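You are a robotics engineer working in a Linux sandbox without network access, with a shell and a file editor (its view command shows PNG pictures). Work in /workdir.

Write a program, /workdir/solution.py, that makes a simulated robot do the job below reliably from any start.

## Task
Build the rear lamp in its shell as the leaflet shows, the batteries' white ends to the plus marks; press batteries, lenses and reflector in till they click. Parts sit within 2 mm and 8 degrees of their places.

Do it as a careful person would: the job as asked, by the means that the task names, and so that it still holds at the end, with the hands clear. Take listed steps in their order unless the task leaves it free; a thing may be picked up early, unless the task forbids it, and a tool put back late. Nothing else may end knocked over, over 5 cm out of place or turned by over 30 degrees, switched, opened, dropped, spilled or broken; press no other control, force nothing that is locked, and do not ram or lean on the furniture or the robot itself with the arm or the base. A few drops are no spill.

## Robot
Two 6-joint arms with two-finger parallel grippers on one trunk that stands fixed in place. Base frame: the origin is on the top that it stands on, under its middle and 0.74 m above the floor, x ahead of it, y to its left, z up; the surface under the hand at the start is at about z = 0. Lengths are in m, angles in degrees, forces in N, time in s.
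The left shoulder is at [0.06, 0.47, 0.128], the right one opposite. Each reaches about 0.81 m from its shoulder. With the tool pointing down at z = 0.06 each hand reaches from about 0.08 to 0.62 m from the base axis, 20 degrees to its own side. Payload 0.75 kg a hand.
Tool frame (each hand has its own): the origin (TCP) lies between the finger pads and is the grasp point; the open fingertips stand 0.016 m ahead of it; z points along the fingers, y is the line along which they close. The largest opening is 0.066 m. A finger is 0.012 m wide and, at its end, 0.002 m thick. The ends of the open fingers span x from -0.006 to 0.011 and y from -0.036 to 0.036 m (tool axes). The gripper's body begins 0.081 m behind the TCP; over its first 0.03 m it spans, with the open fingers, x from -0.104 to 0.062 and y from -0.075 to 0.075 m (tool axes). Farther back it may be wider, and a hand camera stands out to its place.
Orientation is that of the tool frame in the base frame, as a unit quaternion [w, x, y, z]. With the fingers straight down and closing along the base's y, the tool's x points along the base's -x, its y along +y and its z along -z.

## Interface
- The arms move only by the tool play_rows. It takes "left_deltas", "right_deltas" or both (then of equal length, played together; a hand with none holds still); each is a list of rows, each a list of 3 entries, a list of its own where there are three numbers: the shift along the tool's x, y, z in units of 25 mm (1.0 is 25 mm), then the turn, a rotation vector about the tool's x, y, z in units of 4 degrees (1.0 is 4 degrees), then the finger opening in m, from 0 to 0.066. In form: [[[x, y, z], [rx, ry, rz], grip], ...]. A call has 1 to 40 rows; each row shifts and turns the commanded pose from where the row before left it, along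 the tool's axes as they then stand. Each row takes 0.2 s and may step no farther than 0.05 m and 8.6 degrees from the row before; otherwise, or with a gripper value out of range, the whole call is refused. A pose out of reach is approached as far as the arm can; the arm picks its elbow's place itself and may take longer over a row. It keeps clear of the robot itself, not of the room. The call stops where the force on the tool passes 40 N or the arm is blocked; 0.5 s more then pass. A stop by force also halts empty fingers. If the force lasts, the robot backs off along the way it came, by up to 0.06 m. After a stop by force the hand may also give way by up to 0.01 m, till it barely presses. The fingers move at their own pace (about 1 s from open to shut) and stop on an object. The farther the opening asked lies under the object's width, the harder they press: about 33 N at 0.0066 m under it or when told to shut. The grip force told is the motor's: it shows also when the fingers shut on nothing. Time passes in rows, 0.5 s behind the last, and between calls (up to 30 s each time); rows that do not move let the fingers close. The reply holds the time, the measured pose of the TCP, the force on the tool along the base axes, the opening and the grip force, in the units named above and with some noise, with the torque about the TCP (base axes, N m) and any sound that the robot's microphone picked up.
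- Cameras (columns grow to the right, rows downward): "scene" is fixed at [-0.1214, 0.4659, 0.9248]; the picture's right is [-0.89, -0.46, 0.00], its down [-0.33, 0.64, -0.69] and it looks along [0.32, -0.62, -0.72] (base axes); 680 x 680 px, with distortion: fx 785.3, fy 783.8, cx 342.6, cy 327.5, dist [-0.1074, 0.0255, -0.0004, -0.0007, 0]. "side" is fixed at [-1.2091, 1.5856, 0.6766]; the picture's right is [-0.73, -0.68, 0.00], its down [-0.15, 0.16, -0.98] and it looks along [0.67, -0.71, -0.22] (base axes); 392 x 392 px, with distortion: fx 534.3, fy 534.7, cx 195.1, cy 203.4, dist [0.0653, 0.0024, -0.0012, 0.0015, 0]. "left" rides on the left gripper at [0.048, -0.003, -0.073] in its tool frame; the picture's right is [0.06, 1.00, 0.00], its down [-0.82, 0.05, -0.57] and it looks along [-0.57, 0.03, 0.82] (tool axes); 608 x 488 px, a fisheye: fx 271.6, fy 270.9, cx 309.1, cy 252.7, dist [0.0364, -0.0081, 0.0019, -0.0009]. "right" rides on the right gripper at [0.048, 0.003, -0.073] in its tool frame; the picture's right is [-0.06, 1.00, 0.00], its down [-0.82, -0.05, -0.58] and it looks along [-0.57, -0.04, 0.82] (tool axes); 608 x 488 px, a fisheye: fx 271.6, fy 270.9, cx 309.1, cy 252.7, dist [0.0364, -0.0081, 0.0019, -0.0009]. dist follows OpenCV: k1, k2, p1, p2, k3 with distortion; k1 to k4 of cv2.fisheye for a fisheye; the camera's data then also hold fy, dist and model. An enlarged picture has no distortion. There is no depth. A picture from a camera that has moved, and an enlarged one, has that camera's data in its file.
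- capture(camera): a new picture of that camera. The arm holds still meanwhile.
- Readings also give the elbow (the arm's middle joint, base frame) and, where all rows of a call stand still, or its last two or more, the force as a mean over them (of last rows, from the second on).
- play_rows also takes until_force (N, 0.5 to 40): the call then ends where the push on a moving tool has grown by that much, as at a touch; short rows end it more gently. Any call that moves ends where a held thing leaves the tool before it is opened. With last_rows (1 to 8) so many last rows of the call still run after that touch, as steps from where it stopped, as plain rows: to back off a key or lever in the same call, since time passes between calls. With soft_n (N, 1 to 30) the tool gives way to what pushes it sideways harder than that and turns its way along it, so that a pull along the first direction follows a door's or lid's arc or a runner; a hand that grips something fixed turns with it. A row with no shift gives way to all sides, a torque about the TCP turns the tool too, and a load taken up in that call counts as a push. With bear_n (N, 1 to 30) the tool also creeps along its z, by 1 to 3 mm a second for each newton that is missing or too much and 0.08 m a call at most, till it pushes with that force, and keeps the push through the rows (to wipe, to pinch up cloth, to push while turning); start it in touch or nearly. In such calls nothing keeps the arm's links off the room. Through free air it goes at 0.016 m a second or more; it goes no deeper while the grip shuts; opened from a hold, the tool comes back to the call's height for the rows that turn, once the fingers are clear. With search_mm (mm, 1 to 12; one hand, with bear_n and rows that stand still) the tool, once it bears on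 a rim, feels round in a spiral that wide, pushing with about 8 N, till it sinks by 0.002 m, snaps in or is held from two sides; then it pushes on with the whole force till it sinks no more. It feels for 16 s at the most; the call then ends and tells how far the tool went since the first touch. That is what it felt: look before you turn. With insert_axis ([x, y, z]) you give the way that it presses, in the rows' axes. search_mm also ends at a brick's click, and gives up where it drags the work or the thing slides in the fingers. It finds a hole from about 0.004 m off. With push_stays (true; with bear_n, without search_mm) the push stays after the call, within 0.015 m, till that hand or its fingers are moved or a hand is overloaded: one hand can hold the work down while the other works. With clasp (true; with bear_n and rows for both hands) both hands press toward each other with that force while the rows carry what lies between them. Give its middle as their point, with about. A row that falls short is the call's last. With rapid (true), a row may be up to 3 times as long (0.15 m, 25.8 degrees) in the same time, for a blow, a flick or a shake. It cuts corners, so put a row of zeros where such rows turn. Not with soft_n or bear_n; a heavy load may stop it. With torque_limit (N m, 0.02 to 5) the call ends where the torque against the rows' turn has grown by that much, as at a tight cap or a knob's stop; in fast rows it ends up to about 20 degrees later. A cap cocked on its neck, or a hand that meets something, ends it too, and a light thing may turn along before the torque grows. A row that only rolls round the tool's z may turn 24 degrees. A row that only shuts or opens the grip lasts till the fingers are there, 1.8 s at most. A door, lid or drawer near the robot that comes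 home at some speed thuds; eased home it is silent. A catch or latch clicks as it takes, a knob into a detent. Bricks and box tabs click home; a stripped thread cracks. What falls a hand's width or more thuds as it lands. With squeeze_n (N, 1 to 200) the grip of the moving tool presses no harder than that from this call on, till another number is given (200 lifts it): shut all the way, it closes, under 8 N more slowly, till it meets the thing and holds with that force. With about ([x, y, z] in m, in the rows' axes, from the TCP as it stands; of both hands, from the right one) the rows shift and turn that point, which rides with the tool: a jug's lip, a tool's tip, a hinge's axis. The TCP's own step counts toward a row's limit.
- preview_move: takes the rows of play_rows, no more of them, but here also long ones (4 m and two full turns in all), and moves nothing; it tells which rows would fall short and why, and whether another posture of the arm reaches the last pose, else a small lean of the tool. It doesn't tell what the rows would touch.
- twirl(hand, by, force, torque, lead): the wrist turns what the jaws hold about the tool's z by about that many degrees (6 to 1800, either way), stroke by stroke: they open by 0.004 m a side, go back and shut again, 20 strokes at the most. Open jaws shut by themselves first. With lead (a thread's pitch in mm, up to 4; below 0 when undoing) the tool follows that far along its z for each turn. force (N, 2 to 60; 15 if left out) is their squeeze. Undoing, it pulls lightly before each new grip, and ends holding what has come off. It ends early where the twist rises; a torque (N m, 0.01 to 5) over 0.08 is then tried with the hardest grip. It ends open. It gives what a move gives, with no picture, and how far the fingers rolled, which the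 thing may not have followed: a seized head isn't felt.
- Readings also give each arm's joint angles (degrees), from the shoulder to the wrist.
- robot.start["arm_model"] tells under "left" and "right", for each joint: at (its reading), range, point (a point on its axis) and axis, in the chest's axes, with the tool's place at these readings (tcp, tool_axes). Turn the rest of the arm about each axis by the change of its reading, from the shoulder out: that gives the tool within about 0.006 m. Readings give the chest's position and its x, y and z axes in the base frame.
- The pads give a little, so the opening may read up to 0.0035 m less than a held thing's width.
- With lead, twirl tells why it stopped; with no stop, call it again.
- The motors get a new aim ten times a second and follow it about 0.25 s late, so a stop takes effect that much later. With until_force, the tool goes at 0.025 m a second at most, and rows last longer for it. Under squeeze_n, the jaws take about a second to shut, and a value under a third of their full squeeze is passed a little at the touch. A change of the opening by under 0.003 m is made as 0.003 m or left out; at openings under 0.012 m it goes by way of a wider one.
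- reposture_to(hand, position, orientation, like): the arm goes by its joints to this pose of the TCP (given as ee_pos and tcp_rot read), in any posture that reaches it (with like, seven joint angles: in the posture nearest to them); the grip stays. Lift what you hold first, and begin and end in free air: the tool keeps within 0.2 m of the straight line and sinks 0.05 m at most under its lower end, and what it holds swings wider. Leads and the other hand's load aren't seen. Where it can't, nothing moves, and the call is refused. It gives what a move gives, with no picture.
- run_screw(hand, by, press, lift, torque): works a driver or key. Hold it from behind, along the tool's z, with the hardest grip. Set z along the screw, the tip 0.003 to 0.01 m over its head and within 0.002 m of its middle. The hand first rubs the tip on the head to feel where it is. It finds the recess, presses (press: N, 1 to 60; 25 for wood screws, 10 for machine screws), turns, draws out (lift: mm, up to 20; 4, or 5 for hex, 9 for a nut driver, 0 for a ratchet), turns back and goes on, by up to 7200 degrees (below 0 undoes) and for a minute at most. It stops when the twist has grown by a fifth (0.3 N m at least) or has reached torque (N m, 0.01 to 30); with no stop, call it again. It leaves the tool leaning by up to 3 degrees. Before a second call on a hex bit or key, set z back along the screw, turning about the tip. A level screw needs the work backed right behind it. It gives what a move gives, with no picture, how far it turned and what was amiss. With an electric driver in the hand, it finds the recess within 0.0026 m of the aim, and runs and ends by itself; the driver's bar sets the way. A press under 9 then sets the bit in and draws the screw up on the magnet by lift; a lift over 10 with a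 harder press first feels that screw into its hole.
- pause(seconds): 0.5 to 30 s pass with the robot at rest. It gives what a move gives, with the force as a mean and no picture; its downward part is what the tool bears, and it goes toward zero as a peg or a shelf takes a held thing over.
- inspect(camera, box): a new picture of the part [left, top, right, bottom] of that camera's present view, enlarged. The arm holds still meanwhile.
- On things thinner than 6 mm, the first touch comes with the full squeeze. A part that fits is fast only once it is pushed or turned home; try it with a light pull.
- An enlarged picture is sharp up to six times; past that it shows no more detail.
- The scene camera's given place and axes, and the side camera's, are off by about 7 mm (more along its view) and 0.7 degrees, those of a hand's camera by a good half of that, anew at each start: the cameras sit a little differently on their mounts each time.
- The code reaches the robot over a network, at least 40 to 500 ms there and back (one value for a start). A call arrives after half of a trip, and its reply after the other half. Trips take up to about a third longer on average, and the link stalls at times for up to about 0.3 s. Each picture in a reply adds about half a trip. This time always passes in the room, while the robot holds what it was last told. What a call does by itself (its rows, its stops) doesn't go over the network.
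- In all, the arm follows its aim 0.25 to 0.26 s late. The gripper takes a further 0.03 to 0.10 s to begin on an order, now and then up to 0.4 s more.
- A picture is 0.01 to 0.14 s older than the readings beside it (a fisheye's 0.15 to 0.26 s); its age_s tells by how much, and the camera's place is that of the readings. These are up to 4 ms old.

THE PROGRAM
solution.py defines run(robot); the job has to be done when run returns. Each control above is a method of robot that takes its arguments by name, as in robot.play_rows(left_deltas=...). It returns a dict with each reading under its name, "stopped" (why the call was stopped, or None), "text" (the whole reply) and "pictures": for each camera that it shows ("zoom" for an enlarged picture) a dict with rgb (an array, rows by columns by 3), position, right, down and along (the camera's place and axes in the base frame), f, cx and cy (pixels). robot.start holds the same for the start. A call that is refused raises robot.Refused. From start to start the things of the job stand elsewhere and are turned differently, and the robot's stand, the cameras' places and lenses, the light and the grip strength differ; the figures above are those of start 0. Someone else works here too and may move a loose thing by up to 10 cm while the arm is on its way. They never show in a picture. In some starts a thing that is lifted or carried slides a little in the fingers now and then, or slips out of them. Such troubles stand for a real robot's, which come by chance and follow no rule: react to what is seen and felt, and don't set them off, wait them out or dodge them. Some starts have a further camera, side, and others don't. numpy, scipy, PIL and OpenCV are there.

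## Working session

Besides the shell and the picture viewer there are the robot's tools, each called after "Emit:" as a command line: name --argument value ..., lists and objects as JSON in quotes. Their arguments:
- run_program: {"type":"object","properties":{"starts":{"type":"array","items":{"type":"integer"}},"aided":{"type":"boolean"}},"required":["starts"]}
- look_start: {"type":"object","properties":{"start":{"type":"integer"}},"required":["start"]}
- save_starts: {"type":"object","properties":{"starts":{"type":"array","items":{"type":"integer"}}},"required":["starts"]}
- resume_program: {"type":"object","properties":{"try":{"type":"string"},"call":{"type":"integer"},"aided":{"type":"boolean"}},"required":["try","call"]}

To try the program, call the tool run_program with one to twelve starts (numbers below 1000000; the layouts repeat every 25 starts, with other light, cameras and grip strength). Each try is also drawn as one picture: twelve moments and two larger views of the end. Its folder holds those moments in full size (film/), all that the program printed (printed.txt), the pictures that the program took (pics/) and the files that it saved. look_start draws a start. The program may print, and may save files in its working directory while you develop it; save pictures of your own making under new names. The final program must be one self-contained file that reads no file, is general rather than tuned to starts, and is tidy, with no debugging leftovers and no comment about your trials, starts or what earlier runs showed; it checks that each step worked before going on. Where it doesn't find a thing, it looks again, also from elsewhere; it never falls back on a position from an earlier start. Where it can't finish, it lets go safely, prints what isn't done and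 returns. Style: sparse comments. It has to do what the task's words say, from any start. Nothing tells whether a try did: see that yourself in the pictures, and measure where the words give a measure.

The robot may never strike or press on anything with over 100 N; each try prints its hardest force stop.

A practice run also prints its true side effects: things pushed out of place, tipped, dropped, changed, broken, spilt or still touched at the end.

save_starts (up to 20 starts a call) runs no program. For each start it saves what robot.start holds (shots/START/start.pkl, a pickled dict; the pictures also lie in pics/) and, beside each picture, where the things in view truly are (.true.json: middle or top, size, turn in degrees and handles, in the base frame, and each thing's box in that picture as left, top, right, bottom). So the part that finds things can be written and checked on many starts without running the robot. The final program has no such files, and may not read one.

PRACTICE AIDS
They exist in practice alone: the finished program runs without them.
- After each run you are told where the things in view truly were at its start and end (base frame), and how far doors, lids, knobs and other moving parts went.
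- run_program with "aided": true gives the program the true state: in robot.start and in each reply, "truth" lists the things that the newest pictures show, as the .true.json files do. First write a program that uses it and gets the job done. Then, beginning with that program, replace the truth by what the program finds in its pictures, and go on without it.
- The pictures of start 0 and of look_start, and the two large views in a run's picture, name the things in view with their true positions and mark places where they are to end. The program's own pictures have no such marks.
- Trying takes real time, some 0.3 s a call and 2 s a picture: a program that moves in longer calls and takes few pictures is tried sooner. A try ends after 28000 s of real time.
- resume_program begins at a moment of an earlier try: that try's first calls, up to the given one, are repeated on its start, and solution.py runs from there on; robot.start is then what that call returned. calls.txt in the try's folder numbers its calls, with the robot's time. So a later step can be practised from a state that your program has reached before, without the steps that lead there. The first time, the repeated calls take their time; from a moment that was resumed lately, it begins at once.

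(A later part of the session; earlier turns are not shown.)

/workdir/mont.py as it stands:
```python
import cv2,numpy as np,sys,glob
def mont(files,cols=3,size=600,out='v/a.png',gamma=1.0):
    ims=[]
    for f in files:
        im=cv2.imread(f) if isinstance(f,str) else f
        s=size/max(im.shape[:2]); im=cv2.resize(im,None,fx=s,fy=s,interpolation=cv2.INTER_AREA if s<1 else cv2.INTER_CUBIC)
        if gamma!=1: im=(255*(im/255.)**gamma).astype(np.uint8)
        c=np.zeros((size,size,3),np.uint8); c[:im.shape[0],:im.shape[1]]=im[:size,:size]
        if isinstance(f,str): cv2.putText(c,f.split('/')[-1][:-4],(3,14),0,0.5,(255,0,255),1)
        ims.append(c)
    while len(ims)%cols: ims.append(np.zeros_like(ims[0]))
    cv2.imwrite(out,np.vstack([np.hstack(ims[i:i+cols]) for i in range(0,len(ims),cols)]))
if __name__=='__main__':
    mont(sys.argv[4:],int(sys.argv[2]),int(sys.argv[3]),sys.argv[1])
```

```bash
cd /workdir; cp -r src old/src_0700; cat src/h_job.py
```

```text
# ---------------------------------------------------------------- the job

class Job:
    def __init__(self, robot):
        self.robot, self.arm = robot, Arm(robot)
        self.steps = leaflet()
        self.body, self.plan = self.arm.body, Planner(self.arm, self.steps)
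        self.step = self.part = self.grasp = self.held = self.shell = self.white = None

    @property
    def left(self):
        return [step for step in self.steps if not step.sure]

    # ---- the shell

    def overview(self, point, yaw=None):
        self.arm.opening = 66
        self.plan.gaze(point, 290, -5, yaw)
        return self.arm.look(around(point, 135) * (1, 1, 0) + point[2] * Z)

    def sweep(self, wide):
        """Views of the whole bench; a wide sweep takes in more of it, and from other sides."""
        for point in np.r_[SURVEY + (25, -35), OUTSKIRTS] if wide else SURVEY:
            try:
                yield self.overview(np.r_[point, 2], -120 if wide else None)
            except Unreachable:
                pass

    def find_shell(self):
        for view in chain(self.sweep(False), self.sweep(True)):
            guess = spot_shell(view)
            if guess is not None:
                T, score = fit(FIXTURE, view, guess, doubt((4, 4, 12, 3, 3, 3)), [self.arm.fingers()], 6000)
                note('  first', score, apart(T, guess))  #D
                if score > 0.4:
                    T = facing(view, T)
                    self.white = mat_white(view, T)
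                    self.body.first_seen = pose(T[:3, 3] * (1, 1, 0) + 4 * Z, turn(Z, heading(T[:3, 0])))
                    self.body.learn(self.arm.q, inv(view.camera) @ T)
                    return
        raise Trouble('the shell is not to be found')

    def covers(self):
        """What may hide edges in the shell."""
        parts = [(p.kind.shape, self.shell @ inv(self.plan.shell) @ p.T, 0.3) for p in self.plan.fitted]
        if self.part:
            parts.append((self.part.kind.shape, self.arm.grip @ self.held, 1.0))
        return parts + [self.arm.fingers()]

    def shell_view(self):
        return self.arm.look(carry(self.plan.shell, [(42 * x, 81 * y, 5) for x, y in CORNERS]))

    def see_shell(self, spread=2.5, tilt=0.1):
        """Measures the shell from where the camera is now."""
        plan, view = self.plan, self.shell_view()
        self.shell, best = plan.shell, 0
        covers, doubts = self.covers(), doubt((spread, spread, spread, tilt, tilt, 0.4 * spread))
        for wide in (1, 3):
            T, score = fit(FIXTURE, view, plan.shell, wide * doubts, covers, 3000)
            if plan.fixed:
                T, score = fit(SHELL, view, T, doubt((0.6, 0.6, 0, 0, 0, 0.4)), covers, 600)
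            note('  shell', score, untwist(inv(plan.shell) @ T))  #D
            if score > best:
                self.shell, best = T, score
            if best > 0.55:
                break
        if best < (0.43 if plan.fitted else 0.5):
            raise Trouble('the shell is not to be seen')
        if plan.fixed and best > 0.58 and norm(apart(self.shell, plan.shell)[:3]) > 4:
            plan.strayed = inv(self.body.fixture) @ self.shell
            note('TROUBLE', 'strayed')  #D
        return view

    def calibrate(self):
        """Learns the arm's true geometry from views of the shell."""
        arm, body = self.arm, self.body
        for yaw, pitch in (0, 10), (0, -15), (-60, 20), (-100, 0), (50, 25), (90, -15), (140, 10), (190, 0):
            try:
                self.plan.gaze(body.fixture[:3, 3], 170, pitch, yaw)
                view = self.see_shell(*((7, 2.8) if len(body.views) < 4 else (3, 1.2)))
                body.learn(arm.q, inv(view.camera) @ self.shell)
            except Trouble:
                continue
        if len(body.views) < 5:
            raise Trouble('the shell is not to be measured')
        self.plan.fixed = [Box(body.fixture, (x - a, y - b, 0), (x + a, y + b, top), 2) for x, y, a, b, top in BLOCKS]

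    def find_fingers(self):
        """Measures where the fingers are from the camera, whose place is least sure along its view."""
        arm, body, best = self.arm, self.body, 0
        edges, doubts = finger_edges(arm.width), doubt((4, 4, 4, 0.5, 0.5, 0.5))
        for place in (-110, 0, 90), (0, -140, 110), (0, 140, 110):
            self.plan.go(pose(carry(body.fixture, place), hand_down(0)))
            view = arm.look(around(arm.grip[:3, 3] - 15 * arm.grip[:3, 2], 45))
            guesses = [shifted(arm.grip, view.camera[:3, :3] @ d) for d in product((-3, 3), (-3, 3), (-16, -8, 0, 8, 16))]
            T, _ = max((fit(edges, view, guess, doubts, tries=4000) for guess in guesses), key=lambda found: found[1])
            T, score = fit(edges, view, T, doubts / 2)
            note('fingers', score, untwist(inv(arm.grip) @ T))  #D
            if score > best:
                body.fingers, best = inv(view.camera) @ T, score
            if best > 0.85:
                break
        if best < 0.6:
            raise Trouble('the fingers are not to be seen')

    # ---- loose parts

    def scan(self, view, kind, thorough):
        """For each spot in a view where such a part may lie: its strength and the ways that it may lie."""
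        ground = self.body.fixture[2, 3] - 2
        sheet = Sheet(view, ground + kind.level, self.white)
        for part in self.plan.fitted:
            sheet.blank(carry(part.T, part.kind.corners))
        if not thorough:
            sheet.blank(carry(self.plan.shell, list(product((-30, 30), (-69, 69), (0, RIM)))))
        for strength, place, yaw in spots(sheet, kind, thorough):
            if place[0] < self.plan.back - 20 * kind.long:
                ways = recognise(view, kind, place, yaw, ground, [self.arm.fingers()], thorough)
                yield strength * fitness(sheet, kind, ways[0].middle if kind.long else place), ways

    def survey(self, missing=None):
        """Looks over the bench for the parts that are left, and thoroughly for a missing kind."""
        found = []
        for view in self.sweep(missing is not None):
            for kind in {step.kind for step in self.steps if not step.placed}:
                for strength, ways in self.scan(view, kind, kind is missing):
                    found.append(Part(kind, ways[0].T, strength * ways[0].merit))
        self.plan.loose = sift(found)
        for p in self.plan.loose: note('  saw', p.kind.name, p.middle, p.merit)  #D

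    def close_up(self, part, yaw=None):
        self.arm.opening = 66
        self.plan.gaze(part.middle, 160 if part.kind.long else 135, 0 if yaw is None else 10, yaw)
        return self.arm.look(around(part.middle, max(part.high.max() + 8, 25)))

    def examine(self, guess, thorough):
        """Looks closely for a part, from more sides while it is unclear if and how it lies there."""
        kind, yaw = guess.kind, None
        for _ in range(2 if guess.merit > 0.3 else 1):
            view, yaw = self.close_up(guess, yaw), heading(-self.arm.grip[:3, 0]) + 90
            found = [ways for strength, ways in self.scan(view, kind, thorough)
                     if strength > 0.25 and norm((ways[0].middle - guess.middle)[:2]) < (35 if kind.long else 20)]
            if found:
                break
        ways, yaw = max(found, key=lambda ways: ways[0].merit, default=[])[:3], yaw - 90
        for way in ways:
            way.merit = -oddness(kind, way.T)
        for more in 60, -60, 130, -130, None:
            for way in ways:
                way.T, score = polish(kind, view, way.T, [self.arm.fingers()])
                way.merit += score - 0.47
            ways = by_merit(ways)
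            note('  ways', [(round(float(w.merit), 2), w.T[:3, 2].round(1).tolist()) for w in ways[:3]])  #D
            ways = [way for way in ways if way.merit > max(ways[0].merit, 0) - 0.11]
            if not ways or len(ways) == 1 and ways[0].merit > 0.11 or more is None:
                break
            view = self.close_up(ways[0], yaw + more)
        return Part(kind, ways[0].T) if ways and ways[0].merit > 0 else None

    def find(self, kind):
        plan = self.plan
        for search in range(4):
            if search:
                self.survey(kind if search > 1 else None)
            for guess in by_merit(p for p in plan.loose if p.kind is kind and (p.merit > 0.2 or search > 1)):
                plan.loose.remove(guess)
                part = self.examine(guess, search > 1 or kind is not CUP)
                if part:
                    plan.loose = [p for p in plan.loose if part.distance(p.middle) > 2] + [part]
                    return part
        raise Lost(f'the {kind.name} is not to be found')

    # ---- handling

    def see_held(self, covers=()):
        """Measures how the part sits in the fingers."""
        kind, grip = self.part.kind, self.arm.grip
        view = self.arm.look(carry(grip @ self.held, kind.middle + 1.3 * (kind.corners - kind.middle)))
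        covers, best = [self.arm.fingers(), *covers], (grip @ self.held, 0)
        doubts = {wide: doubt((1.2 * wide, 0.3, 1.2 * wide, 0.7, 2.5 * wide, 0.7), inv(self.held)) for wide in (1, 3, 8)}
        for wide in doubts:
            T, score = fit(kind.shape, view, grip @ self.held, doubts[wide], covers, 1500 * wide)
            note('  held', score, apart(inv(grip) @ T, self.held))  #D
            if score > best[1] + 0.04:
                best = T, score
        T, score = slide(kind, view, best, 1.3 * doubts[1], covers)
        if score < 0.35:
            raise Trouble(f'the {kind.name} is not to be seen in the fingers')
        self.held = inv(grip) @ T

    def descend(self, G, slack):
        """Brings the open fingers down round a part."""
        arm = self.arm
        arm.follow(arm.line(shifted(G, 11 * Z)), 6)
        arm.settle(shifted(G, 10 * Z), 1.2)
        arm.follow(arm.line(shifted(G, 0.8 * Z)), 3)
        for _ in range(6):
            miss = apart(G, arm.grip)
            note('  at', miss, arm.force)  #D
            if abs(miss[:3] * (1, 1, 1.3)).max() < 1 or arm.force[2] > 8:
                break
            arm.nudge(G)
        if arm.grip[2, 3] - G[2, 3] > slack:
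            for tip in carry(arm.grip, finger_corners(arm.width, 0).mean(1)):
                self.plan.fixed.append(Box(pose(tip), (-2, -2, -6), (2, 2, 0), 3))
            raise Trouble('something is in the way of the fingers')

    def take(self, part, move, gap):
        arm, kind, hold, width = self.arm, part.kind, move.hold, move.grasp.width
        arm.opening, arm.clicked = width + 14, False
        self.plan.go(self.plan.above(part.T @ hold, 28))
        if kind.press and self.plan.in_shell(part):
            self.see_shell()
        view = arm.look(carry(part.T, kind.middle + 1.2 * (kind.corners - kind.middle)) + around(0 * Z, 6))
        doubts, covers = lying_doubt(kind, part.T, 2, 2, 2), [arm.fingers()]
        T, score = slide(kind, view, fit(kind.shape, view, part.T, doubts, covers, 3000), doubts, covers)
        note('  over', score, apart(T, part.T))  #D
        if score < 0.4:
            raise Trouble(f'the {kind.name} has gone')
        part.T, arm.opening = T, width + gap
        self.descend(T @ hold, min(move.grasp.depth, 3) + 0.1)
        arm.open(0)
        note('  width', arm.width, arm.reply['right_finger_force'], apart(T @ hold, arm.grip))  #D
        if not -4 < arm.width - width < 1.5:
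            raise Trouble(f'the fingers missed the {kind.name}')
        self.plan.loose = [p for p in self.plan.loose if p is not part]
        self.part, self.grasp, self.held = part, move.grasp, inv(arm.grip) @ T
        self.held = pose(R=swing(self.held[:3, :3] @ hold[:3, 1], Y)) @ self.held
        self.held[1, 3] = 0
        if self.stuck():
            self.step.placed = True
            self.let_go()
            raise Fast(f'the {kind.name} holds fast in the shell')
        arm.follow(arm.line(self.plan.above(arm.grip, 25)), 8)
        self.see_held()

    def lower(self, goal, end, push):
        """Leads the grip down to that height over the goal, pushing no harder than that. Gives the height reached."""
        arm, patience = self.arm, 3 if push < 10 else 0
        for _ in range(30):
            off, firm = apart(arm.grip, goal)[:3], arm.force[2] > push
            note('    low', off[2], apart(arm.grip, goal)[[0, 1, 3, 4, 5]], arm.force)  #D
            patience -= firm
            if off[2] < end + 0.4 or patience < 0 or arm.clicked:
                break
            spared = np.clip(0.4 * off[:2], -0.25, 0.25)
            arm.nudge(shifted(goal, (*spared, off[2] if firm else max(off[2] - 2.5, end - 1))), 1.0)
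        return off[2]

    def push(self, goal, end):
        """Presses a part straight down, harder and harder, till it clicks or the grip is at that height over the goal."""
        arm = self.arm
        self.lower(goal, end, 10)
        for force in range(12, 45, 4):
            if arm.clicked or norm(arm.force) > 33.5 or apart(arm.grip, goal)[2] < end + 0.4:
                break
            arm.bear(force)
            note('    bear', force, apart(arm.grip, goal), arm.force)  #D

    def let_go(self):
        arm, kind = self.arm, self.part.kind
        arm.relax()
        self.part = None
        arm.open(self.grasp.width + kind.gap)
        out = arm.grip @ pose(-7 * Z)
        arm.follow(arm.line(out), 3)
        arm.opening += 8
        arm.follow(arm.line(shifted(out, 16 * Z)), 6)

    def laying(self, T):
        """The grip that lays the held part at T, or as flat there as the hand can lean."""
        kind, middle = self.part.kind, carry(T, self.part.kind.middle)
        upright = rotvec(swing((T @ inv(self.held))[:3, 2], -Z))
        for share in np.linspace(0, 1, 9):
            leaning = pose(middle, turn(upright, share)) @ pose(-middle) @ T
            G = shifted(leaning, Z * (kind.bottom(T) - kind.bottom(leaning))) @ inv(self.held)
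            if angle(G[:3, 2], -Z) < 56 and self.plan.clearance(G) > 3 and self.body.reach(G)[1] > 0:
                return G
        raise Unreachable(f'the {kind.name} cannot be laid down')

    def put_down(self, T):
        part, self.step.placed = self.part, False
        self.doubt_inside(4)
        self.plan.go(self.plan.above(self.laying(T), 14))
        with suppress(Trouble):
            self.see_held()
        self.lower(self.laying(T), -1, 7)
        part.T, part.merit = self.arm.grip @ self.held, 2
        self.plan.loose.append(part)
        self.let_go()

    def restage(self, part, goal, direct, gap):
        """Lays a part down where and how it can be taken for its goal, if that beats the direct way."""
        fixture, room = self.body.fixture, norm(part.high - part.low) / 2 + 12
        places = [spot for side in ((-70, 0, 0), (0, -130, 0), (30, 130, 0))
                  for spot in free_spots(self.overview(carry(fixture, side)), fixture, self.white, min(room, 45))]
        move, after = self.plan.best_stage(part, goal, places)
        note('  restage', move.cost, after, np.array(places).round().tolist())  #D
        if move.cost + 1.5 < direct and after + 0.5 < direct:
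            self.take(part, move, gap)
            self.put_down(move.end)
            return True
        if np.isinf(direct):
            raise Trouble(f'the {part.kind.name} is out of reach')

    def recover(self):
        """Frees the hand after a step went wrong. What it still holds goes back to where it lay."""
        arm = self.arm
        for last in False, False, True:
            with suppress(Trouble):
                arm.relax()
                if self.part and arm.width > self.grasp.width - 6 and not (last or arm.clicked or self.stuck()):
                    arm.follow(self.plan.rise(arm.q, 50), 4)
                    self.put_down(self.part.T)
                    return
                self.part = None
                arm.open(arm.width + 4)
                arm.follow(self.plan.rise(arm.q, 45), 6)
                return

    # ---- fitting

    def engaged(self, seat):
        """Whether the held part is on its way in, not caught on a rim and turned in the fingers."""
        kind = self.part.kind
        self.see_held([(SHELL, self.shell, 0.2)])
        off = carry(self.arm.grip @ self.held, kind.corners) - carry(self.shell @ seat, kind.corners)
        note('  engaged', np.ptp(off, axis=0), off.mean(0))  #D
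        level = np.ptp(off[:, 2]) < 3.4 or off[:, 2].max() < kind.entry - 2.5
        return self.arm.clicked or level and np.ptp(off[:, :2], axis=0).max() < 3.4

    def tight(self, seat):
        """Whether the shell comes along when the held part is lifted a little. If so, both are set down again."""
        arm, grip = self.arm, self.arm.grip
        arm.relax()
        arm.follow(arm.line(shifted(arm.grip, 4 * Z)), 2)
        doubts = doubt((1, 1, 2.5, 1.5, 2.5, 1))
        T, score = fit(SHELL, self.shell_view(), shifted(self.shell, 1.5 * Z), doubts, self.covers(), 4000)
        note('  tight', score, apart(T @ seat, self.shell @ seat))  #D
        fast = arm.clicked or score > 0.45 and apart(T @ seat, self.shell @ seat)[2] > 1.6
        if fast:
            arm.follow(arm.line(shifted(grip, 0.5 * Z)), 2)
        return fast

    def stuck(self):
        """Whether the held part sits in the shell and stays there under a light pull."""
        part = Part(self.part.kind, self.arm.grip @ self.held)
        T = inv(self.shell) @ part.T
        return bool(part.kind.press) and part.kind.bottom(T) < RIM and self.plan.in_shell(part) and self.tight(T)

    def line_up(self, seat):
        """Brings the held part square over its seat, above all else. Gives the grip that seats it."""
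        arm, kind = self.arm, self.part.kind
        for _ in range(4):
            self.see_shell()
            self.see_held()
            goal = self.shell @ seat @ inv(self.held)
            if np.isinf(self.plan.costs(goal)[1]):
                raise Trouble(f'the {kind.name} has turned in the fingers')
            off = apart(arm.grip, goal)
            if norm(off[:2]) < 2.5 and norm(off[3:]) < 3 and off[2] < kind.hover - 3:
                break
            if norm(off[:2]) > 3.5 or norm(off[3:]) > 4:
                arm.settle(shifted(goal, kind.hover * Z), 2.5, 3)
            self.lower(goal, kind.hover - 6, 7)
        return goal

    def insert(self, seat):
        arm, kind = self.arm, self.part.kind
        self.plan.go(shifted(self.plan.shell @ seat, (kind.hover + 2) * Z) @ inv(self.held))
        for bias in (0, 0), (0, 0), (-0.6, 0), (0, -0.8), (0.6, 0), (0, 0.8):
            goal = shifted(self.line_up(seat), (*bias, 0))
            for again in kind is not LENS, kind is not LENS, False:
                if self.lower(goal, kind.entry + 1, 7) > kind.entry + 2 or norm(apart(arm.grip, goal)[:2]) < 1.1 or not again:
                    break
                arm.follow(arm.line(shifted(goal, (kind.entry + 10) * Z)), 4)
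            height = self.lower(goal, max(kind.release, 1), 7)
            if arm.clicked or height < max(kind.entry - 3.5, kind.release + 0.5) and self.engaged(seat):
                break
            if kind.press and height < kind.entry - 0.5 and self.tight(seat):
                break
            arm.relax()
            arm.follow(arm.line(shifted(goal, kind.hover * Z)), 4)
        else:
            raise Trouble(f'the {kind.name} does not go in')
        goal = shifted(arm.grip, -Z * apart(arm.grip, goal)[2])
        if kind.release < 0:
            self.push(goal, -4)
        else:
            self.lower(goal, kind.release, 7)
        self.let_go()

    def see_fitted(self, kind, seat, yaw=0):
        """The part at or near its seat, or None."""
        self.arm.opening = 66
        self.plan.gaze(carry(self.plan.shell, seat[:3, 3]), 150, 15, yaw)
        view = self.see_shell()
        if not kind.long:
            view = self.arm.look(around(carry(self.shell @ seat, kind.middle), kind.high.max() + 8))
        least, best = 0.45, None
        for wide in (1, 4):
            doubts = lying_doubt(kind, self.shell @ seat, 1.2 * wide, (1 if kind.long else 3) * wide, 2 * wide)
            T, score = fit(kind.shape, view, self.shell @ seat, doubts, self.covers() + [(SHELL, self.shell, 0.2)], 1500 * wide)
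            note('  fitted', score, apart(inv(self.shell) @ T, seat), kind.name)  #D
            if score > least:
                least, best = score + 0.06, Part(kind, self.plan.shell @ inv(self.shell) @ T, score)
        return best

    def seated(self, part, seat, height):
        """Whether a part lies square over its seat, and no higher than that."""
        if part is None:
            return False
        T, kind = inv(self.plan.shell) @ part.T, part.kind
        off = carry(T, kind.middle) - carry(seat, kind.middle)
        askew = angle(T[:3, 2], seat[:3, 2]) if kind.round else norm(apart(T, seat)[3:] * (0.6 if kind is BOARD else 1))
        return norm(off[:2]) < 1.8 and off[2] < height and askew < (4 if kind.long else 9)

    def press(self, part):
        arm, (opening, yaw) = self.arm, part.kind.press
        top = carry(part.T, part.kind.corners)[:, 2].max()
        G = pose((*part.middle[:2], top), self.plan.shell[:3, :3] @ hand_down(yaw))
        arm.opening = opening
        self.plan.go(shifted(G, 14 * Z))
        self.push(G, -10)
        arm.relax()
        arm.follow(arm.line(shifted(arm.grip, 15 * Z)), 5)

    def doubt_inside(self, count):
        """Has the first parts checked again, as long as the lens does not hide them."""
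        if not any(step.placed and step.kind is LENS for step in self.steps):
            for step in self.steps[:count]:
                step.sure = False

    def bring(self, step, part):
        """Takes a part and sets it in its seat, or else lays it down where that can be done."""
        kind, goal = step.kind, self.plan.shell @ step.seat
        move = self.plan.best_move(part, goal, kind.grasps[0], kind.lean)
        note(kind.name, part.middle, 'cost', move.cost, 'tilt', move.hold is not None and angle((part.T @ move.hold)[:3, 2], -Z))  #D
        in_shell = self.plan.in_shell(part)
        gap = kind.gap + 1 if in_shell else 7
        cost = np.inf if in_shell and kind.press else move.cost
        if cost > (5.5 if step.tries > 9 else 7) and self.restage(part, goal, cost, gap):
            step.tries -= 1
            return
        self.take(part, move, gap)
        try:
            self.insert(inv(self.plan.shell) @ move.end)
        finally:
            step.placed, step.sure = True, bool(kind.press and self.arm.clicked)
            self.doubt_inside(4 if in_shell or step is self.steps[5] else kind in (CUP, BUTTON))

    def secure(self, step):
        """Checks the part in its seat and presses it till it clicks. One that sits wrongly is taken out again."""
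        arm, kind, seat = self.arm, step.kind, step.seat
        step.placed, pushes = False, 2
        try:
            for yaw in 0, 70, -70:
                part = self.see_fitted(kind, seat, yaw)
                while kind.press and pushes and not arm.clicked and self.seated(part, seat, 5):
                    self.press(part)
                    part, pushes = self.see_fitted(kind, seat, yaw), pushes - 1
                step.sure = arm.clicked if kind.press else self.seated(part, seat, 2)
                if step.sure or not pushes:
                    break
        finally:
            step.placed = True
        if not step.sure:
            note('TROUBLE', kind.name, 'did not seat')  #D
            step.placed, step.tries = False, step.tries - 1
            try:
                if part:
                    self.bring(step, part)
            except Fast:
                step.sure = not pushes and self.seated(part, seat, 2)
        elif kind is BOARD:
            for later, (_, seat) in zip(self.steps[1:], ON_BOARD):
                later.seat = pose((*carry(inv(self.plan.shell) @ part.T, seat[:3, 3])[:2], later.seat[2, 3]))

    def build(self):
        park_left(self.robot)
        self.find_shell()
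        self.calibrate()
        self.find_fingers()
        self.survey()
        while self.left:
            step = self.step = self.left[0]
            if step.tries < 1:
                raise Trouble(f'the {step.kind.name} cannot be fitted')
            try:
                if step.placed:
                    self.secure(step)
                else:
                    self.bring(step, self.find(step.kind))
            except Lost:
                raise
            except Trouble as trouble:
                note('TROUBLE', trouble)  #D
                print(f'Trying again: {trouble}.')
                step.tries -= 1
                self.recover()

    def withdraw(self):
        self.arm.opening = 66
        self.plan.go(pose(np.r_[MIDDLE - (0, 120), 200], hand_down(0)))


def run(robot):
    job = Job(robot)
    try:
        job.build()
        print('The rear lamp is built.')
    except (Trouble, robot.Refused) as trouble:
        print(f'Stopped: {trouble}. Not fitted: {", ".join(step.kind.name for step in job.left)}.')
        job.recover()
    with suppress(Trouble):
        job.withdraw()
    finish(job)  #D
```

```bash
cd /workdir; cat src/e_arm.py src/f_plan.py
```

```text
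# ---------------------------------------------------------------- moving

class Trouble(Exception):
    """A step did not work."""


class Unreachable(Trouble):
    """The arm cannot get there."""


class Lost(Trouble):
    """A part is nowhere to be seen."""


class Fast(Trouble):
    """A part holds fast in the shell."""


def rows_along(tools, opening):
    steps = [untwist(inv(a) @ b) for a, b in zip(tools, tools[1:])]
    return [[(d[:3] / 25).tolist(), (d[3:] / 4).tolist(), opening / 1000] for d in steps]


class Arm:
    """The right arm. Poses are those of the grip, the point between the fingertips."""

    def __init__(self, robot):
        self.robot, self.chain = robot, Chain(robot.start, 'right')
        self.clicked = False
        self.read(robot.start)
        self.aim, self.opening = self.q - SAG, 66.0
        self.lens = robot.start['pictures']['right']
        self.body = Body(self.chain, inv(self.tool) @ camera_pose(self.lens))

    def read(self, reply):
        w, x, y, z = reply['right_tcp_rot']
        self.tool = pose(1000 * np.array(reply['right_ee_pos']), Rotation.from_quat([x, y, z, w]).as_matrix())
        q = np.array(reply['right_joint angles'])[self.chain.used]
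        T = self.chain.forward(q)
        J = self.chain.jacobian(q, T[:3, 3])
        self.q = q + np.linalg.solve(J.T @ J + 2 * np.eye(6), J.T @ apart(self.tool, T))
        self.width, self.stopped = 1000 * reply['right_width'], reply.get('stopped')
        self.force = np.array(reply['right_wrist_force'])
        if 'out of reach' in reply.get('text', ''):
            self.stopped = self.stopped or 'a row fell short'
        self.reply = reply  #D
        odd = [l for l in reply.get('text', '').split('\n') if not l.startswith(('time_s', 'left_', 'right_', 'right joints', 'chest', 'stops so far'))]  #D
        if any(odd) or self.stopped: note('   REPLY', odd, self.stopped)  #D

    @property
    def grip(self):
        return self.body.grip(self.q)

    def call(self, control, **arguments):
        """Any reply may bring a sound: a snap is a part's click, a pop is a part that comes out again."""
        try:
            reply = control(**arguments)
        except self.robot.Refused as refusal:
            raise Trouble(f'the robot refused: {refusal}') from refusal
        for sound in re.findall(r'\b(?:snap|pop)\b', f"{reply.get('heard')} {reply.get('text')}"):
            self.clicked = sound == 'snap'
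        if reply.get('heard') and 'time_s' not in reply: note('   HEARD', reply['heard'], repr(reply['text']))  #D
        return reply

    def play(self, aims, idle=5.0):
        """Commands these postures, one a row. Up to the idle force, the joints are within their play of the aim."""
        before, aims = self.q, np.r_[[self.aim], aims]
        rows = rows_along(self.chain.forward(np.r_[aims, [aims[-1]] * 2]), self.opening)
        for first in range(0, len(rows), 40):
            self.read(self.call(self.robot.play_rows, right_deltas=rows[first:first + 40]))
            self.aim = self.q - SAG if self.stopped else aims[:first + 41][-1]
            if self.stopped:
                raise Trouble(f'the arm stopped: {self.stopped}')
        KIN.append(np.r_[self.q, self.aim, self.force, self.reply['right_ft_torque'], idle > 5])  #D
        if abs(self.force).max() < idle:
            way, slack = np.sign(aims[-1] - aims[-2]), self.aim + SAG - self.q
            slack += 0.5 * (way * PLAY - slack) * (way * (self.q - before) > 0.1)
            self.aim = self.q - SAG + np.clip(slack, -PLAY - 0.2, PLAY + 0.2)

    def follow(self, postures, stride=25.0):
        """Moves through these postures in rows of at most that stride."""
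        path = np.r_[[self.q], postures]
        aims = [self.aim]
        for a, b in zip(path, path[1:]):
            slack = np.clip(aims[-1] + SAG - a + 6 * (b - a), -PLAY, PLAY)
            aims += [a - SAG + slack, b - SAG + slack]
        aims = np.array(aims)
        tools = self.chain.forward(aims)
        steps = apart(tools[1:], tools[:-1])
        rows = np.maximum(norm(steps[:, :3], axis=1) / stride, norm(steps[:, 3:], axis=1) / min(6.5, stride))
        marks = np.r_[0, np.cumsum(rows + 1e-6)]
        at = np.linspace(0, marks[-1], int(np.ceil(marks[-1])) + 1)[1:]
        self.play(np.array([np.interp(at, marks, joint) for joint in aims.T]).T, 5 + stride)

    def line(self, G, q=None):
        """The postures along the straight way to G."""
        q = self.q if q is None else q
        start = self.body.grip(q)
        d = apart(G, start)
        count = int(max(norm(d[:3]) / 6, norm(d[3:]) / 5)) + 1
        postures = []
        for share in np.arange(1, count + 1) / count:
            q, reached = self.body.solve(pose(start[:3, 3] + share * d[:3], turn(d[3:], share) @ start[:3, :3]), q)
            if not reached:
                raise Unreachable('out of reach')
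            postures.append(q)
        return postures

    def nudge(self, G, stride=2.0):
        """One short move toward G, which first takes up the joints' play."""
        step, slack = self.line(G)[-1] - self.q, self.aim + SAG - self.q
        way = np.sign(step) * (abs(step) > FINE)
        taut = self.aim + way * np.maximum(0.9 * PLAY - way * slack, 0)
        count = int(np.clip(norm(apart(G, self.grip)[:3]) / stride + 1, 1, 38))
        self.play(taut + np.outer(np.arange(count + 1) / count, 0.85 * abs(way) * step))

    def settle(self, G, within=0.6, rounds=6):
        """Brings the grip to G; height counts for less than the other directions."""
        for _ in range(rounds):
            miss = apart(G, self.grip)
            if norm(miss * (1, 1, 0.5, 0.6, 0.6, 0.8)) < within:
                return
            self.nudge(G)

    def bear(self, force):
        """Pushes straight down with about that force: each joint is aimed past where it stands by its share of the load."""
        load = -force * np.degrees(self.chain.jacobian(self.q, self.tool[:3, 3])[2]) / 1000
        lead = load / STIFFNESS + PLAY * np.clip(load, -1, 1)
        self.play(np.linspace(self.aim, self.q - SAG + lead, 4)[1:], 0)

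    def relax(self):
        """Takes the load off the joints."""
        self.play(np.linspace(self.aim, self.q - SAG, 4)[1:], 0)

    def open(self, opening):
        self.opening = float(np.clip(opening, 0, 66))
        self.play([self.aim], 0)

    def look(self, points):
        """An enlarged picture of the hand camera that holds these points."""
        camera = self.body.camera(self.q)
        seen = carry(inv(camera), points)
        seen = np.clip(seen[:, :2] / np.maximum(seen[:, 2:], 1), -1.3, 1.3)
        want = (seen.min(0) + seen.max(0)) / 2 + np.array([[-0.5], [0.5]]) * max(np.ptp(seen, axis=0).max(), 0.38)
        box = np.arctan(want)
        for _ in range(30):
            corners = np.array([(x, y) for x in box[:, 0] for y in box[:, 1]])
            r = norm(corners, axis=1, keepdims=True) + 1e-9
            corners *= np.tan(np.minimum(r, 1.3)) / r
            box += 0.4 * (np.arctan(want) - np.arctan([corners.min(0), corners.max(0)]))
        box = np.clip(box * self.lens['f'] + (self.lens['cx'], self.lens['cy']), 0, self.lens['rgb'].shape[1::-1])
        reply = self.call(self.robot.inspect, camera='right', box=np.rint(box).astype(int).ravel().tolist())
        TRUTH.update(now=reply.get('truth'), keys=list(reply))  #D
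        return View(reply['pictures']['zoom'], camera)

    def preview(self, postures):
        """The numbers of those postures, from 1, that the robot would fall short of."""
        rows = rows_along(self.chain.forward(np.r_[[self.aim], postures - SAG]), self.opening)
        text = self.call(self.robot.preview_move, right_deltas=rows)['text']
        note('  preview', postures[-1], text[:100])  #D
        return {int(row) for listed in re.findall(r'fall short: row ([\d, ]+)', text) for row in re.findall(r'\d+', listed)}

    def fingers(self):
        """The fingers, as something that hides edges."""
        return finger_solids(self.width), self.grip, 1.0


def park_left(robot):
    """Takes the left hand out of the work space."""
    w, x, y, z = robot.start['left_tcp_rot']
    R, here = Rotation.from_quat([x, y, z, w]).as_matrix(), 1000 * np.array(robot.start['left_ee_pos'])
    if here[1] < 350:
        there = np.array([min(here[0], 320), 420, max(here[2], 230)])
        tools = [pose(p, R) for p in np.linspace(here, there, int(norm(there - here) / 25) + 2)]
        robot.play_rows(left_deltas=rows_along(tools, 66))


# ---------------------------------------------------------------- choosing postures and ways

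class Box:
    """Something in the way, which the fingers keep room from."""

    def __init__(self, T, low, high, room):
        self.T, self.low, self.high, self.room = T, np.array(low), np.array(high), room

    @property
    def middle(self):
        return carry(self.T, (self.low + self.high) / 2)

    def distance(self, points):
        out = abs(carry(inv(self.T), points) - (self.low + self.high) / 2) - (self.high - self.low) / 2
        return norm(np.maximum(out, 0), axis=-1) + np.minimum(out.max(-1), 0)


class Part(Box):
    """A part, or what may be one: merit tells how well the pictures bear it out."""

    def __init__(self, kind, T, merit=1.0, room=5):
        super().__init__(T, kind.low, kind.high, room)
        self.kind, self.merit = kind, merit


@dataclass
class Move:
    cost: float = np.inf
    grasp: Grasp = None
    hold: np.ndarray = None  # the grip in the part's frame
    end: np.ndarray = None   # where the part goes


def trunk_gap(G):
    """How far the hand is from the trunk, a foot with a post that leans backward."""
    x, y, z = np.moveaxis(carry(G, OUTLINE), -1, 0)
    return (np.hypot(x + 0.58 * np.maximum(z - 100, 0), y) - np.interp(z, (45, 70, 110), (58, 46, 32))).min(-1)


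class Planner:
    """Keeps the hand clear of the table, the parts, the robot's own posts and the leaflets behind the mat."""

    def __init__(self, arm, steps):
        self.arm, self.body, self.steps = arm, arm.body, steps
        self.fixed, self.loose, self.strayed = [], [], pose()

    @property
    def shell(self):
        return self.body.fixture @ self.strayed

    @property
    def fitted(self):
        return [Part(step.kind, self.shell @ step.seat, room=2) for step in self.steps if step.placed]

    @property
    def likely(self):
        return [part for part in self.loose if part.merit > 0.3]

    def in_shell(self, part):
        return (abs(carry(inv(self.shell), part.middle)[:2]) < (30, 69)).all()

    def clearance(self, G):
        points = carry(G, BULK)
        gaps = [points[..., 2] - 5, norm(points[..., :2] - self.arm.chain.points[0, :2], axis=-1) - 75]
        if self.body.fixture is not None:
            x, y, z = np.moveaxis(carry(inv(self.body.fixture), points), -1, 0)
            gaps[0] = z
            gaps += [np.maximum(z - 30, np.maximum(abs(x) - 30, abs(y) - 70)), 0.9 * (self.back - 30 - points[..., 0]) + 0.45 * z]
        return np.minimum(np.min(gaps + [part.distance(points) for part in self.likely], axis=(0, -1)), trunk_gap(G))

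    @property
    def back(self):
        """Where the leaflets stand."""
        return self.body.fixture[0, 3] + 190

    def costs(self, G):
        """The postures for a stack of grip poses, and how awkward each is."""
        q, room = self.body.reach(G)
        gap = self.clearance(G)
        elbow = q[..., 2] - np.clip(q[..., 2], STRETCHED, FOLDED)
        cost = np.maximum(1 - room / 15, 0) + 2 * np.maximum(1 - gap / 30, 0) ** 2 + (elbow / 15) ** 2
        return q, np.where((room > 2) & (gap > 6), cost, np.inf)

    def outward(self, G):
        """Away from the arm's own base or the trunk: of length one close to them, and nil farther off."""
        base, trunk = (G[:3, 3] - self.arm.chain.points[0]) * (1, 1, 0), G[:3, 3] * (1, 1, 0)
        return unit(base) * ramp(norm(base), 220, 150) + unit(trunk) * ramp(norm(trunk), 170, 110)

    def above(self, G, height):
        return shifted(G, max(height, 0) * Z + 0.8 * max(height - 12, 0) * self.outward(G))

    def rise(self, q, height):
        """The postures from q up to that height. A stretched arm gets there by its shoulder."""
        G = self.body.grip(q)
        if q[2] > STRETCHED:
            with suppress(Unreachable):
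                return self.arm.line(self.above(G, height - G[2, 3]), q)
        return [q - (0, max(height - G[2, 3], 0) / 9, 0, 0, 0, 0)]

    def allows(self, G):
        """Asks the robot whether it can come down to G, with room to spare from its own body."""
        near = shifted(G, -8 * self.outward(G))
        down = self.body.reach(np.array([self.above(near, height) for height in (60, 28, 12, 0)]))[0]
        over = np.linspace(self.arm.q, down[0], 5)[1:-1]
        return max(self.arm.preview(np.r_[over, down]), default=0) <= len(over)

    def way(self, postures):
        """Through these postures by the joints, at an even height."""
        path = np.concatenate([np.linspace(a, b, int(abs(b - a).max() / 4) + 2)[1:] for a, b in zip(postures, postures[1:])])
        G = self.body.grip(path)
        ends = self.body.grip(np.array([postures[0], postures[-1]]))[:, 2, 3]
        G[:, 2, 3] = np.maximum(G[:, 2, 3], np.linspace(*ends, len(path) + 1)[1:])
        lifted, reached = self.body.solve(G, path)
        return list(np.where(reached[:, None], lifted, path)), self.clearance(G).min()

    def go(self, G):
        """Up, over and down to G."""
        arm = self.arm
        q, room = self.body.reach(G)
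        if room < 0 or self.clearance(G) < 0:
            raise Unreachable('out of reach')
        now = arm.grip
        if norm(apart(G, now)[[0, 1, 3, 4, 5]]) < 12 and abs(q - arm.q).max() < 60:
            arm.follow(arm.line(G), 10)
            return
        up, down = self.rise(arm.q, TRAVEL), [q] + self.rise(q, TRAVEL)
        over, gap = self.way([up[-1], down[-1]])
        if gap < min(20, self.clearance(np.array([now, G])).min() - 2):
            hub = self.body.reach(pose(np.r_[MIDDLE, 115], hand_down(0)))[0]
            over = self.way([up[-1], np.r_[hub[:5], up[-1][5]], np.r_[hub[:5], q[5]], down[-1]])[0]
        arm.follow(up + over + down[-2::-1])

    def gaze(self, point, distance, pitch=0, yaw=None):
        """Goes where the camera sees the point from about that far, clear of the fingers."""
        options = np.array(list(product(range(-180, 180, 15), pitch + np.array([0, 15, -15, 30, -30, -45]), (1, 1.25, 1.6))))
        G = np.array([pose(point, hand_down(y, p)) @ pose(-CAMERA - far * distance * turn(Y, -8) @ Z) for y, p, far in options])
        q, cost = self.costs(G)
        yaws, pitches, far = options.T
        cost += abs(pitches - pitch) / 15 + 10 * (far - 1) + np.where((G[:, 2, 3] < 38) | (q[:, 2] > FOLDED), np.inf, 0)
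        cost += abs(q - self.arm.q).max(1) / 200 if yaw is None else abs(wrap(yaws - yaw)) / 30
        if not np.isfinite(cost.min()):
            raise Unreachable('nowhere to look from')
        self.go(G[cost.argmin()])

    def hold_costs(self, part, grasp, lean, taking):
        """The holds of a part where it lies (taking) or where it is to go, and how awkward each is."""
        G = part.T @ grasp.holds
        tips = carry(G, FINGER_TIP[:2])[..., 2].min(-1) - abs(G[..., 2, 1]) * grasp.width / 2
        G[..., 2, 3] += np.maximum(part.kind.bottom(part.T) + 0.7 - tips, 0) * taking
        tilt = np.degrees(np.arccos(np.clip(-G[..., 2, 2], -1, 1)))
        camera_low = -np.degrees(np.arcsin(G[..., 2, 0].clip(-1, 1)))
        able = (tilt < lean + 1) & (abs(G[..., 2, 1]) < 0.42) & (taking | (camera_low < 21))
        cost = np.where(able, (tilt / 30) ** 2 + 8 * abs(G[..., 2, 1]) + grasp.costs, np.inf)
        if able.any():
            cost[able] += self.costs(G[able])[1] + self.costs(shifted(G[able], 35 * Z))[1] / 2
        if able.any() and (taking or lean > 20):
            cost[able] += self.crowding(part, grasp, G[able])
        return G, cost

    def crowding(self, part, grasp, G):
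        """How much the things around a part are in the fingers' way."""
        corners = np.concatenate([finger_corners(grasp.width + gap, back)
                                  for gap, back in ((1, 0), (6, 0), (6, 7), (6, 14), (6, 22))])
        fingers = carry(G, np.r_[corners, (corners + np.roll(corners, 1, 1)) / 2].reshape(-1, 3))
        others = self.fixed + self.likely + [p for p in self.fitted if p.kind is not BOARD]
        if not self.in_shell(part):
            others.append(Box(self.shell, (-29, -68, 0), (29, 68, RIM), 3))
        elif part.kind is CUP and self.steps[0].placed:
            others.append(Box(self.shell @ BOARD_SEAT, (-5.9, -5.9, 0), (5.9, 5.9, 11.6), 6))
        return sum(6 * np.clip(1 - other.distance(fingers).min(-1) / other.room, 0, 2) ** 2
                   for other in others if other is not part and other.distance(part.middle) < 40 + part.high.max())

    def best_move(self, part, goal, grasp, lean, ask=True):
        """The hold that best suits both taking a part and putting it at the goal."""
        G, take = self.hold_costs(part, grasp, 52, True)
        put = self.hold_costs(Part(part.kind, goal), grasp, lean, False)[1]
        turns = grasp.spins[None] - grasp.spins[:, None]
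        cost = np.where((turns % part.kind.fold == 0)[..., None], take[:, None] + put[None], np.inf)
        if part.kind is BOARD:
            cost[1::2] += 0.5
        for _ in range(80):
            a, b, k = np.unravel_index(cost.argmin(), cost.shape)
            if not ask or np.isinf(cost.min()) or self.allows(G[a, k]):
                return Move(cost.min(), grasp, inv(part.T) @ G[a, k], goal @ pose(R=turn(Z, turns[a, b])))
            cost[a, :, k] = np.inf
        return Move()

    def best_stage(self, part, goal, spots):
        """The move that lays a part down so that it can be taken for its goal, and the cost of the move after it."""
        kind, stages, best, least = part.kind, [], (Move(), np.inf), np.inf
        for spot, up in product(spots, kind.rests[:2 if kind.round else 1]):
            for yaw in range(0, 360, 360 if kind.round and up[2] else 20):
                T = resting(kind, up, spot, yaw)
                stages.append((self.best_move(Part(kind, T), goal, kind.grasps[0], kind.lean, False).cost, T))
        for grasp, (after, T) in product(kind.grasps, sorted(stages, key=lambda stage: stage[0])):
            if after + 2 * grasp.costs.min() < least and after + self.best_move(part, T, grasp, 50, False).cost < least:
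                move = self.best_move(part, T, grasp, 50)
                if after + move.cost < least:
                    best, least = (move, after), after + move.cost - 0.1
        return best
```

```bash
cd /workdir; grep -n "" runs/044_start75/log.txt | sed -n '/ 80 /,$p' | head -5; grep -n "TROUBLE" runs/044_start75/log.txt; ls runs/044_start75 | head -30; ls runs/044_start75/pics | wc -l
```

```text
300: 80   ways [(0.37, [0.3, -1.0, 0.0]), (0.23, [-0.3, 1.0, -0.1])]
301: 80   preview [ 43.76   3.78 128.36  -1.08  49.01 118.64] every row is in reach
302: 80 battery [ 280.43 -268.76    8.84] cost 2.41 tilt 1.95
303: 81   over 0.61 [ 0.28 -0.8  -1.44 -0.35 -0.11 -0.28]
304: 81   at [-0.35 -0.03 -5.9  -0.48  0.39  0.62] [-4.2 -3.4 20.4]
305: 81 TROUBLE something is in the way of the fingers
315: 83 TROUBLE something is in the way of the fingers
324: 86 TROUBLE something is in the way of the fingers
335: 89 TROUBLE something is in the way of the fingers
calls.txt
film
film.png
held021.pkl
held023.pkl
held025.pkl
held026.pkl
held120.pkl
held122.pkl
held124.pkl
held125.pkl
held128.pkl
held130.pkl
held132.pkl
held133.pkl
kin.npy
log.txt
o001.jpg
o002.jpg
o003.jpg
o004.jpg
o005.jpg
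o006.jpg
o007.jpg
o008.jpg
o009.jpg
o010.jpg
o011.jpg
o012.jpg
o013.jpg
384
```

```bash
cd /workdir; sed -n 270,375p runs/044_start75/log.txt | cut -c1-220; python3 mont.py v/a.png 3 500 runs/044_start75/o080.jpg runs/044_start75/o081.jpg runs/044_start75/o082.jpg runs/044_start75/o083.jpg runs/044_start75/o086.jpg runs/044_start75/o089.jpg
```

```text
 73   SLID -12 0.61 0.52
 73   SLID -20 0.47 0.41
 73   SLID -16 0.53 0.47
 73   SLID -12 0.56 0.53
 73   SLID -8 0.56 0.56
 75   SLID 8 0.53 0.39
 75   SLID 12 0.59 0.53
 75   SLID 24 0.72 0.59
 75   SLID 16 0.44 0.32
 75   SLID 20 0.50 0.44
 75   SLID 28 0.73 0.50
 77   SLID 20 0.47 0.41
 77   SLID 24 0.54 0.47
 77   SLID 28 0.58 0.54
 77   SLID 24 0.43 0.37
 77   SLID 28 0.44 0.43
 78   SLID -16 0.41 0.35
 78   SLID -12 0.42 0.41
 78   SLID -16 0.41 0.35
 78   SLID -12 0.42 0.41
 78   saw lamp lens [388.29 -82.89  14.89] 0.71
 78   saw lamp lens [ 149.81 -241.18   12.34] 0.11
 78   saw reflector [ 150.89 -240.67   14.61] 0.62
 78   saw reflector [388.21 -81.27  14.32] 0.53
 78   saw reflector [315.6   47.59  11.78] 0.24
 78   saw reflector [303.39 121.55  13.66] 0.24
 78   saw side lens [ 300.71 -358.46    6.07] 0.62
 78   saw side lens [478.11 -42.2    5.45] 0.61
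 78   saw battery [ 281.23 -269.4     6.64] 0.82
 79   ways [(0.12, [0.3, -1.0, 0.0]), (0.08, [-0.3, 1.0, 0.1])]
 80   ways [(0.37, [0.3, -1.0, 0.0]), (0.23, [-0.3, 1.0, -0.1])]
 80   preview [ 43.76   3.78 128.36  -1.08  49.01 118.64] every row is in reach
 80 battery [ 280.43 -268.76    8.84] cost 2.41 tilt 1.95
 81   over 0.61 [ 0.28 -0.8  -1.44 -0.35 -0.11 -0.28]
 81   at [-0.35 -0.03 -5.9  -0.48  0.39  0.62] [-4.2 -3.4 20.4]
 81 TROUBLE something is in the way of the fingers
 82   ways [(0.25, [0.3, -1.0, 0.0]), (0.14, [-0.3, 1.0, -0.0])]
 82   preview [ 27.98   0.86 135.2   30.45  43.43 -99.39] every row is in reach
 82 battery [ 280.29 -268.76    8.97] cost 13.19 tilt 19.64
 82   preview [ 27.98   0.86 135.2   30.45  43.43 -99.39] every row is in reach
 82   preview [ 63.7   26.42 108.52 -26.97  82.99 -29.03] every row is in reach
 82   preview [  37.33   14.38  115.64    9.     69.28 -162.65] every row is in reach
 82   restage 6.78 0.00 [[246.0, -199.0, 5.0], [408.0, -352.0, 5.0], [433.0, -149.0, 5.0]]
 83   over 0.72 [ 0.17  0.01  0.12 -1.28 -0.36  1.35]
 83   at [-0.7  -1.19 -5.38  0.08  0.32  0.33] [-3.7 -2.5 16.8]
 83 TROUBLE something is in the way of the fingers
 84   ways [(0.09, [0.3, -1.0, 0.1]), (0.06, [-0.3, 1.0, -0.0])]
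 85   ways [(0.4, [0.3, -1.0, 0.0]), (0.21, [-0.3, 1.0, -0.0])]
 85   preview [ 33.05   1.   133.32  19.32  43.54 -86.71] every row is in reach
 85 battery [ 280.28 -269.06    8.  ] cost 10.21 tilt 12.45
 85   preview [ 56.96  14.96 118.45 -20.78  66.96 -37.48] every row is in reach
 85   restage 9.63 0.00 [[246.0, -198.0, 5.0], [408.0, -353.0, 5.0], [259.0, -189.0, 5.0]]
 86   over 0.63 [ 0.09  0.9  -0.28  0.93  0.25 -0.59]
 86   at [-1.71 -0.43 -6.71 -0.46  0.38  0.6 ] [-5.  -6.9 29.6]
 86 TROUBLE something is in the way of the fingers
 87   ways [(0.12, [0.3, -1.0, 0.0]), (0.1, [-0.3, 1.0, 0.1])]
 88   ways [(0.38, [0.3, -1.0, 0.0]), (0.25, [-0.3, 1.0, -0.1])]
 88   preview [ 46.97  -3.8  139.96  -8.09  29.77 -53.17] every row is in reach
 88 battery [ 280.36 -268.83    9.12] cost 21.80 tilt 15.27
 88   preview [ 46.97  -3.8  139.96  -8.09  29.77 -53.17] every row is in reach
 88   preview [ 64.31  27.31 108.17 -27.87  83.94 -28.77] every row is in reach
 88   restage 14.34 0.00 [[246.0, -200.0, 5.0], [397.0, -356.0, 5.0], [239.0, -172.0, 5.0]]
 89   over 0.67 [ 0.46 -0.26 -0.46  0.88  0.23 -1.03]
 89   at [-0.12  0.24 -3.02 -0.36 -0.    0.21] [-2.6 -6.5  7. ]
 89   at [-2.51 -0.7  -2.96 -0.23 -0.94 -0.76] [ -5.5 -11.   14.8]
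 89 TROUBLE something is in the way of the fingers
 90   ways [(0.21, [0.3, -1.0, 0.0]), (0.12, [-0.3, 1.0, -0.0])]
 91   ways [(0.38, [0.3, -1.0, 0.0]), (0.18, [-0.3, 1.0, 0.0])]
 91   preview [ 28.77   0.91 134.86  28.77  43.34 -97.48] every row is in reach
 91 battery [ 280.48 -268.59    8.6 ] cost 26.03 tilt 18.55
 91   preview [ 28.77   0.91 134.86  28.77  43.34 -97.48] every row is in reach
 91   preview [ 38.65  -5.22 143.54  18.18  23.83  95.91] every row is in reach
 91   preview [  37.92   14.7   115.24    8.12   69.65 -161.56] every row is in reach
 91   restage 20.25 0.00 [[246.0, -201.0, 5.0], [408.0, -353.0, 5.0], [436.0, -158.0, 5.0]]
 92   over 0.70 [ 0.2  -0.33  0.43 -0.44 -0.09  1.44]
 92   at [ 1.8   1.4  -0.38  0.3  -0.33  0.  ] [-0.1 -0.7  8.9]
 92   width 43.50 33.00 [ 0.77  4.05 -0.38  0.42 -0.43  0.59]
 93   held 0.26 [-1.61  0.21 -0.71 -0.65  0.45  1.31]
 93   held 0.85 [-4.24  0.25 -0.17  0.24  0.95  1.61]
 93   held 0.85 [-4.25  0.26 -0.15  0.24  0.95  1.6 ]
 94   held 0.82 [-0.01  0.03  0.01  0.07  0.01  0.22]
 94   held 0.82 [-0.01  0.03  0.01  0.07  0.06  0.22]
 94   held 0.82 [-0.01  0.03  0.01  0.07  0.38  0.23]
 94     low 13.25 [-3.69 -1.76 -0.29 -0.1   0.13] [1.3 0.3 4.2]
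 94     low 9.30 [-0.25 -1.8  -0.29  0.34  0.15] [-3.3 -3.8  1.8]
 94     low 7.89 [-0.   -0.08  0.1   0.2  -0.23] [0.5 1.  3.3]
 94     low 5.57 [-0.38  0.74  0.04  0.14 -0.31] [0.5 0.8 3.6]
 94     low 3.20 [-0.27  0.53 -0.08  0.07 -0.12] [-0.3 -0.3  3.7]
 94     low 2.17 [0.68 0.83 0.19 0.05 0.01] [0.3 0.8 3.1]
 94     low 0.09 [ 0.22 -0.3   0.16 -0.14  0.08] [1.7 1.  3. ]
 94     low -0.84 [ 0.32 -0.56  0.11 -0.14  0.01] [-1.7 -1.5  8.6]
 95   shell 0.81 [-0.21  0.37  0.1  -0.03 -0.   -0.05]
 95   fitted 0.70 [ 0.14  0.18 -0.18  0.1  -0.53 -0.07] circuit board
 95   fitted 0.69 [ 0.19  0.17 -0.22  0.15 -0.94 -0.03] circuit board
 96   shell 0.82 [-0.37  0.07 -0.08 -0.06 -0.   -0.02]
 97   fitted 0.85 [ 0.08  0.35  0.19  0.17  0.22 -0.  ] mirror cup
 97   fitted 0.85 [ 0.08  0.34  0.18  0.16  0.21 -0.  ] mirror cup
 98   shell 0.83 [-0.28  0.15 -0.09 -0.05 -0.01 -0.05]
 99   fitted 0.85 [ 0.    0.28  0.23  0.16  0.41 -0.  ] mirror cup
 99   fitted 0.84 [ 0.11  0.28  0.09  0.15  0.17 -0.  ] mirror cup
100   shell 0.82 [-0.17  0.2   0.05 -0.04 -0.02 -0.04]
101   fitted 0.75 [-0.15  0.18  0.57  0.14  0.08  0.  ] button
101   fitted 0.75 [-0.24  0.18  0.79  0.13  0.05 -0.  ] button
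102   ways [(0.08, [1.0, -0.0, 0.1]), (0.06, [-1.0, 0.0, 0.0])]
103   ways [(0.28, [-1.0, 0.0, 0.0]), (0.13, [1.0, -0.0, 0.1])]
103   preview [  54.67    7.77  122.53    3.38   50.88 -125.93] every row is in reach
```

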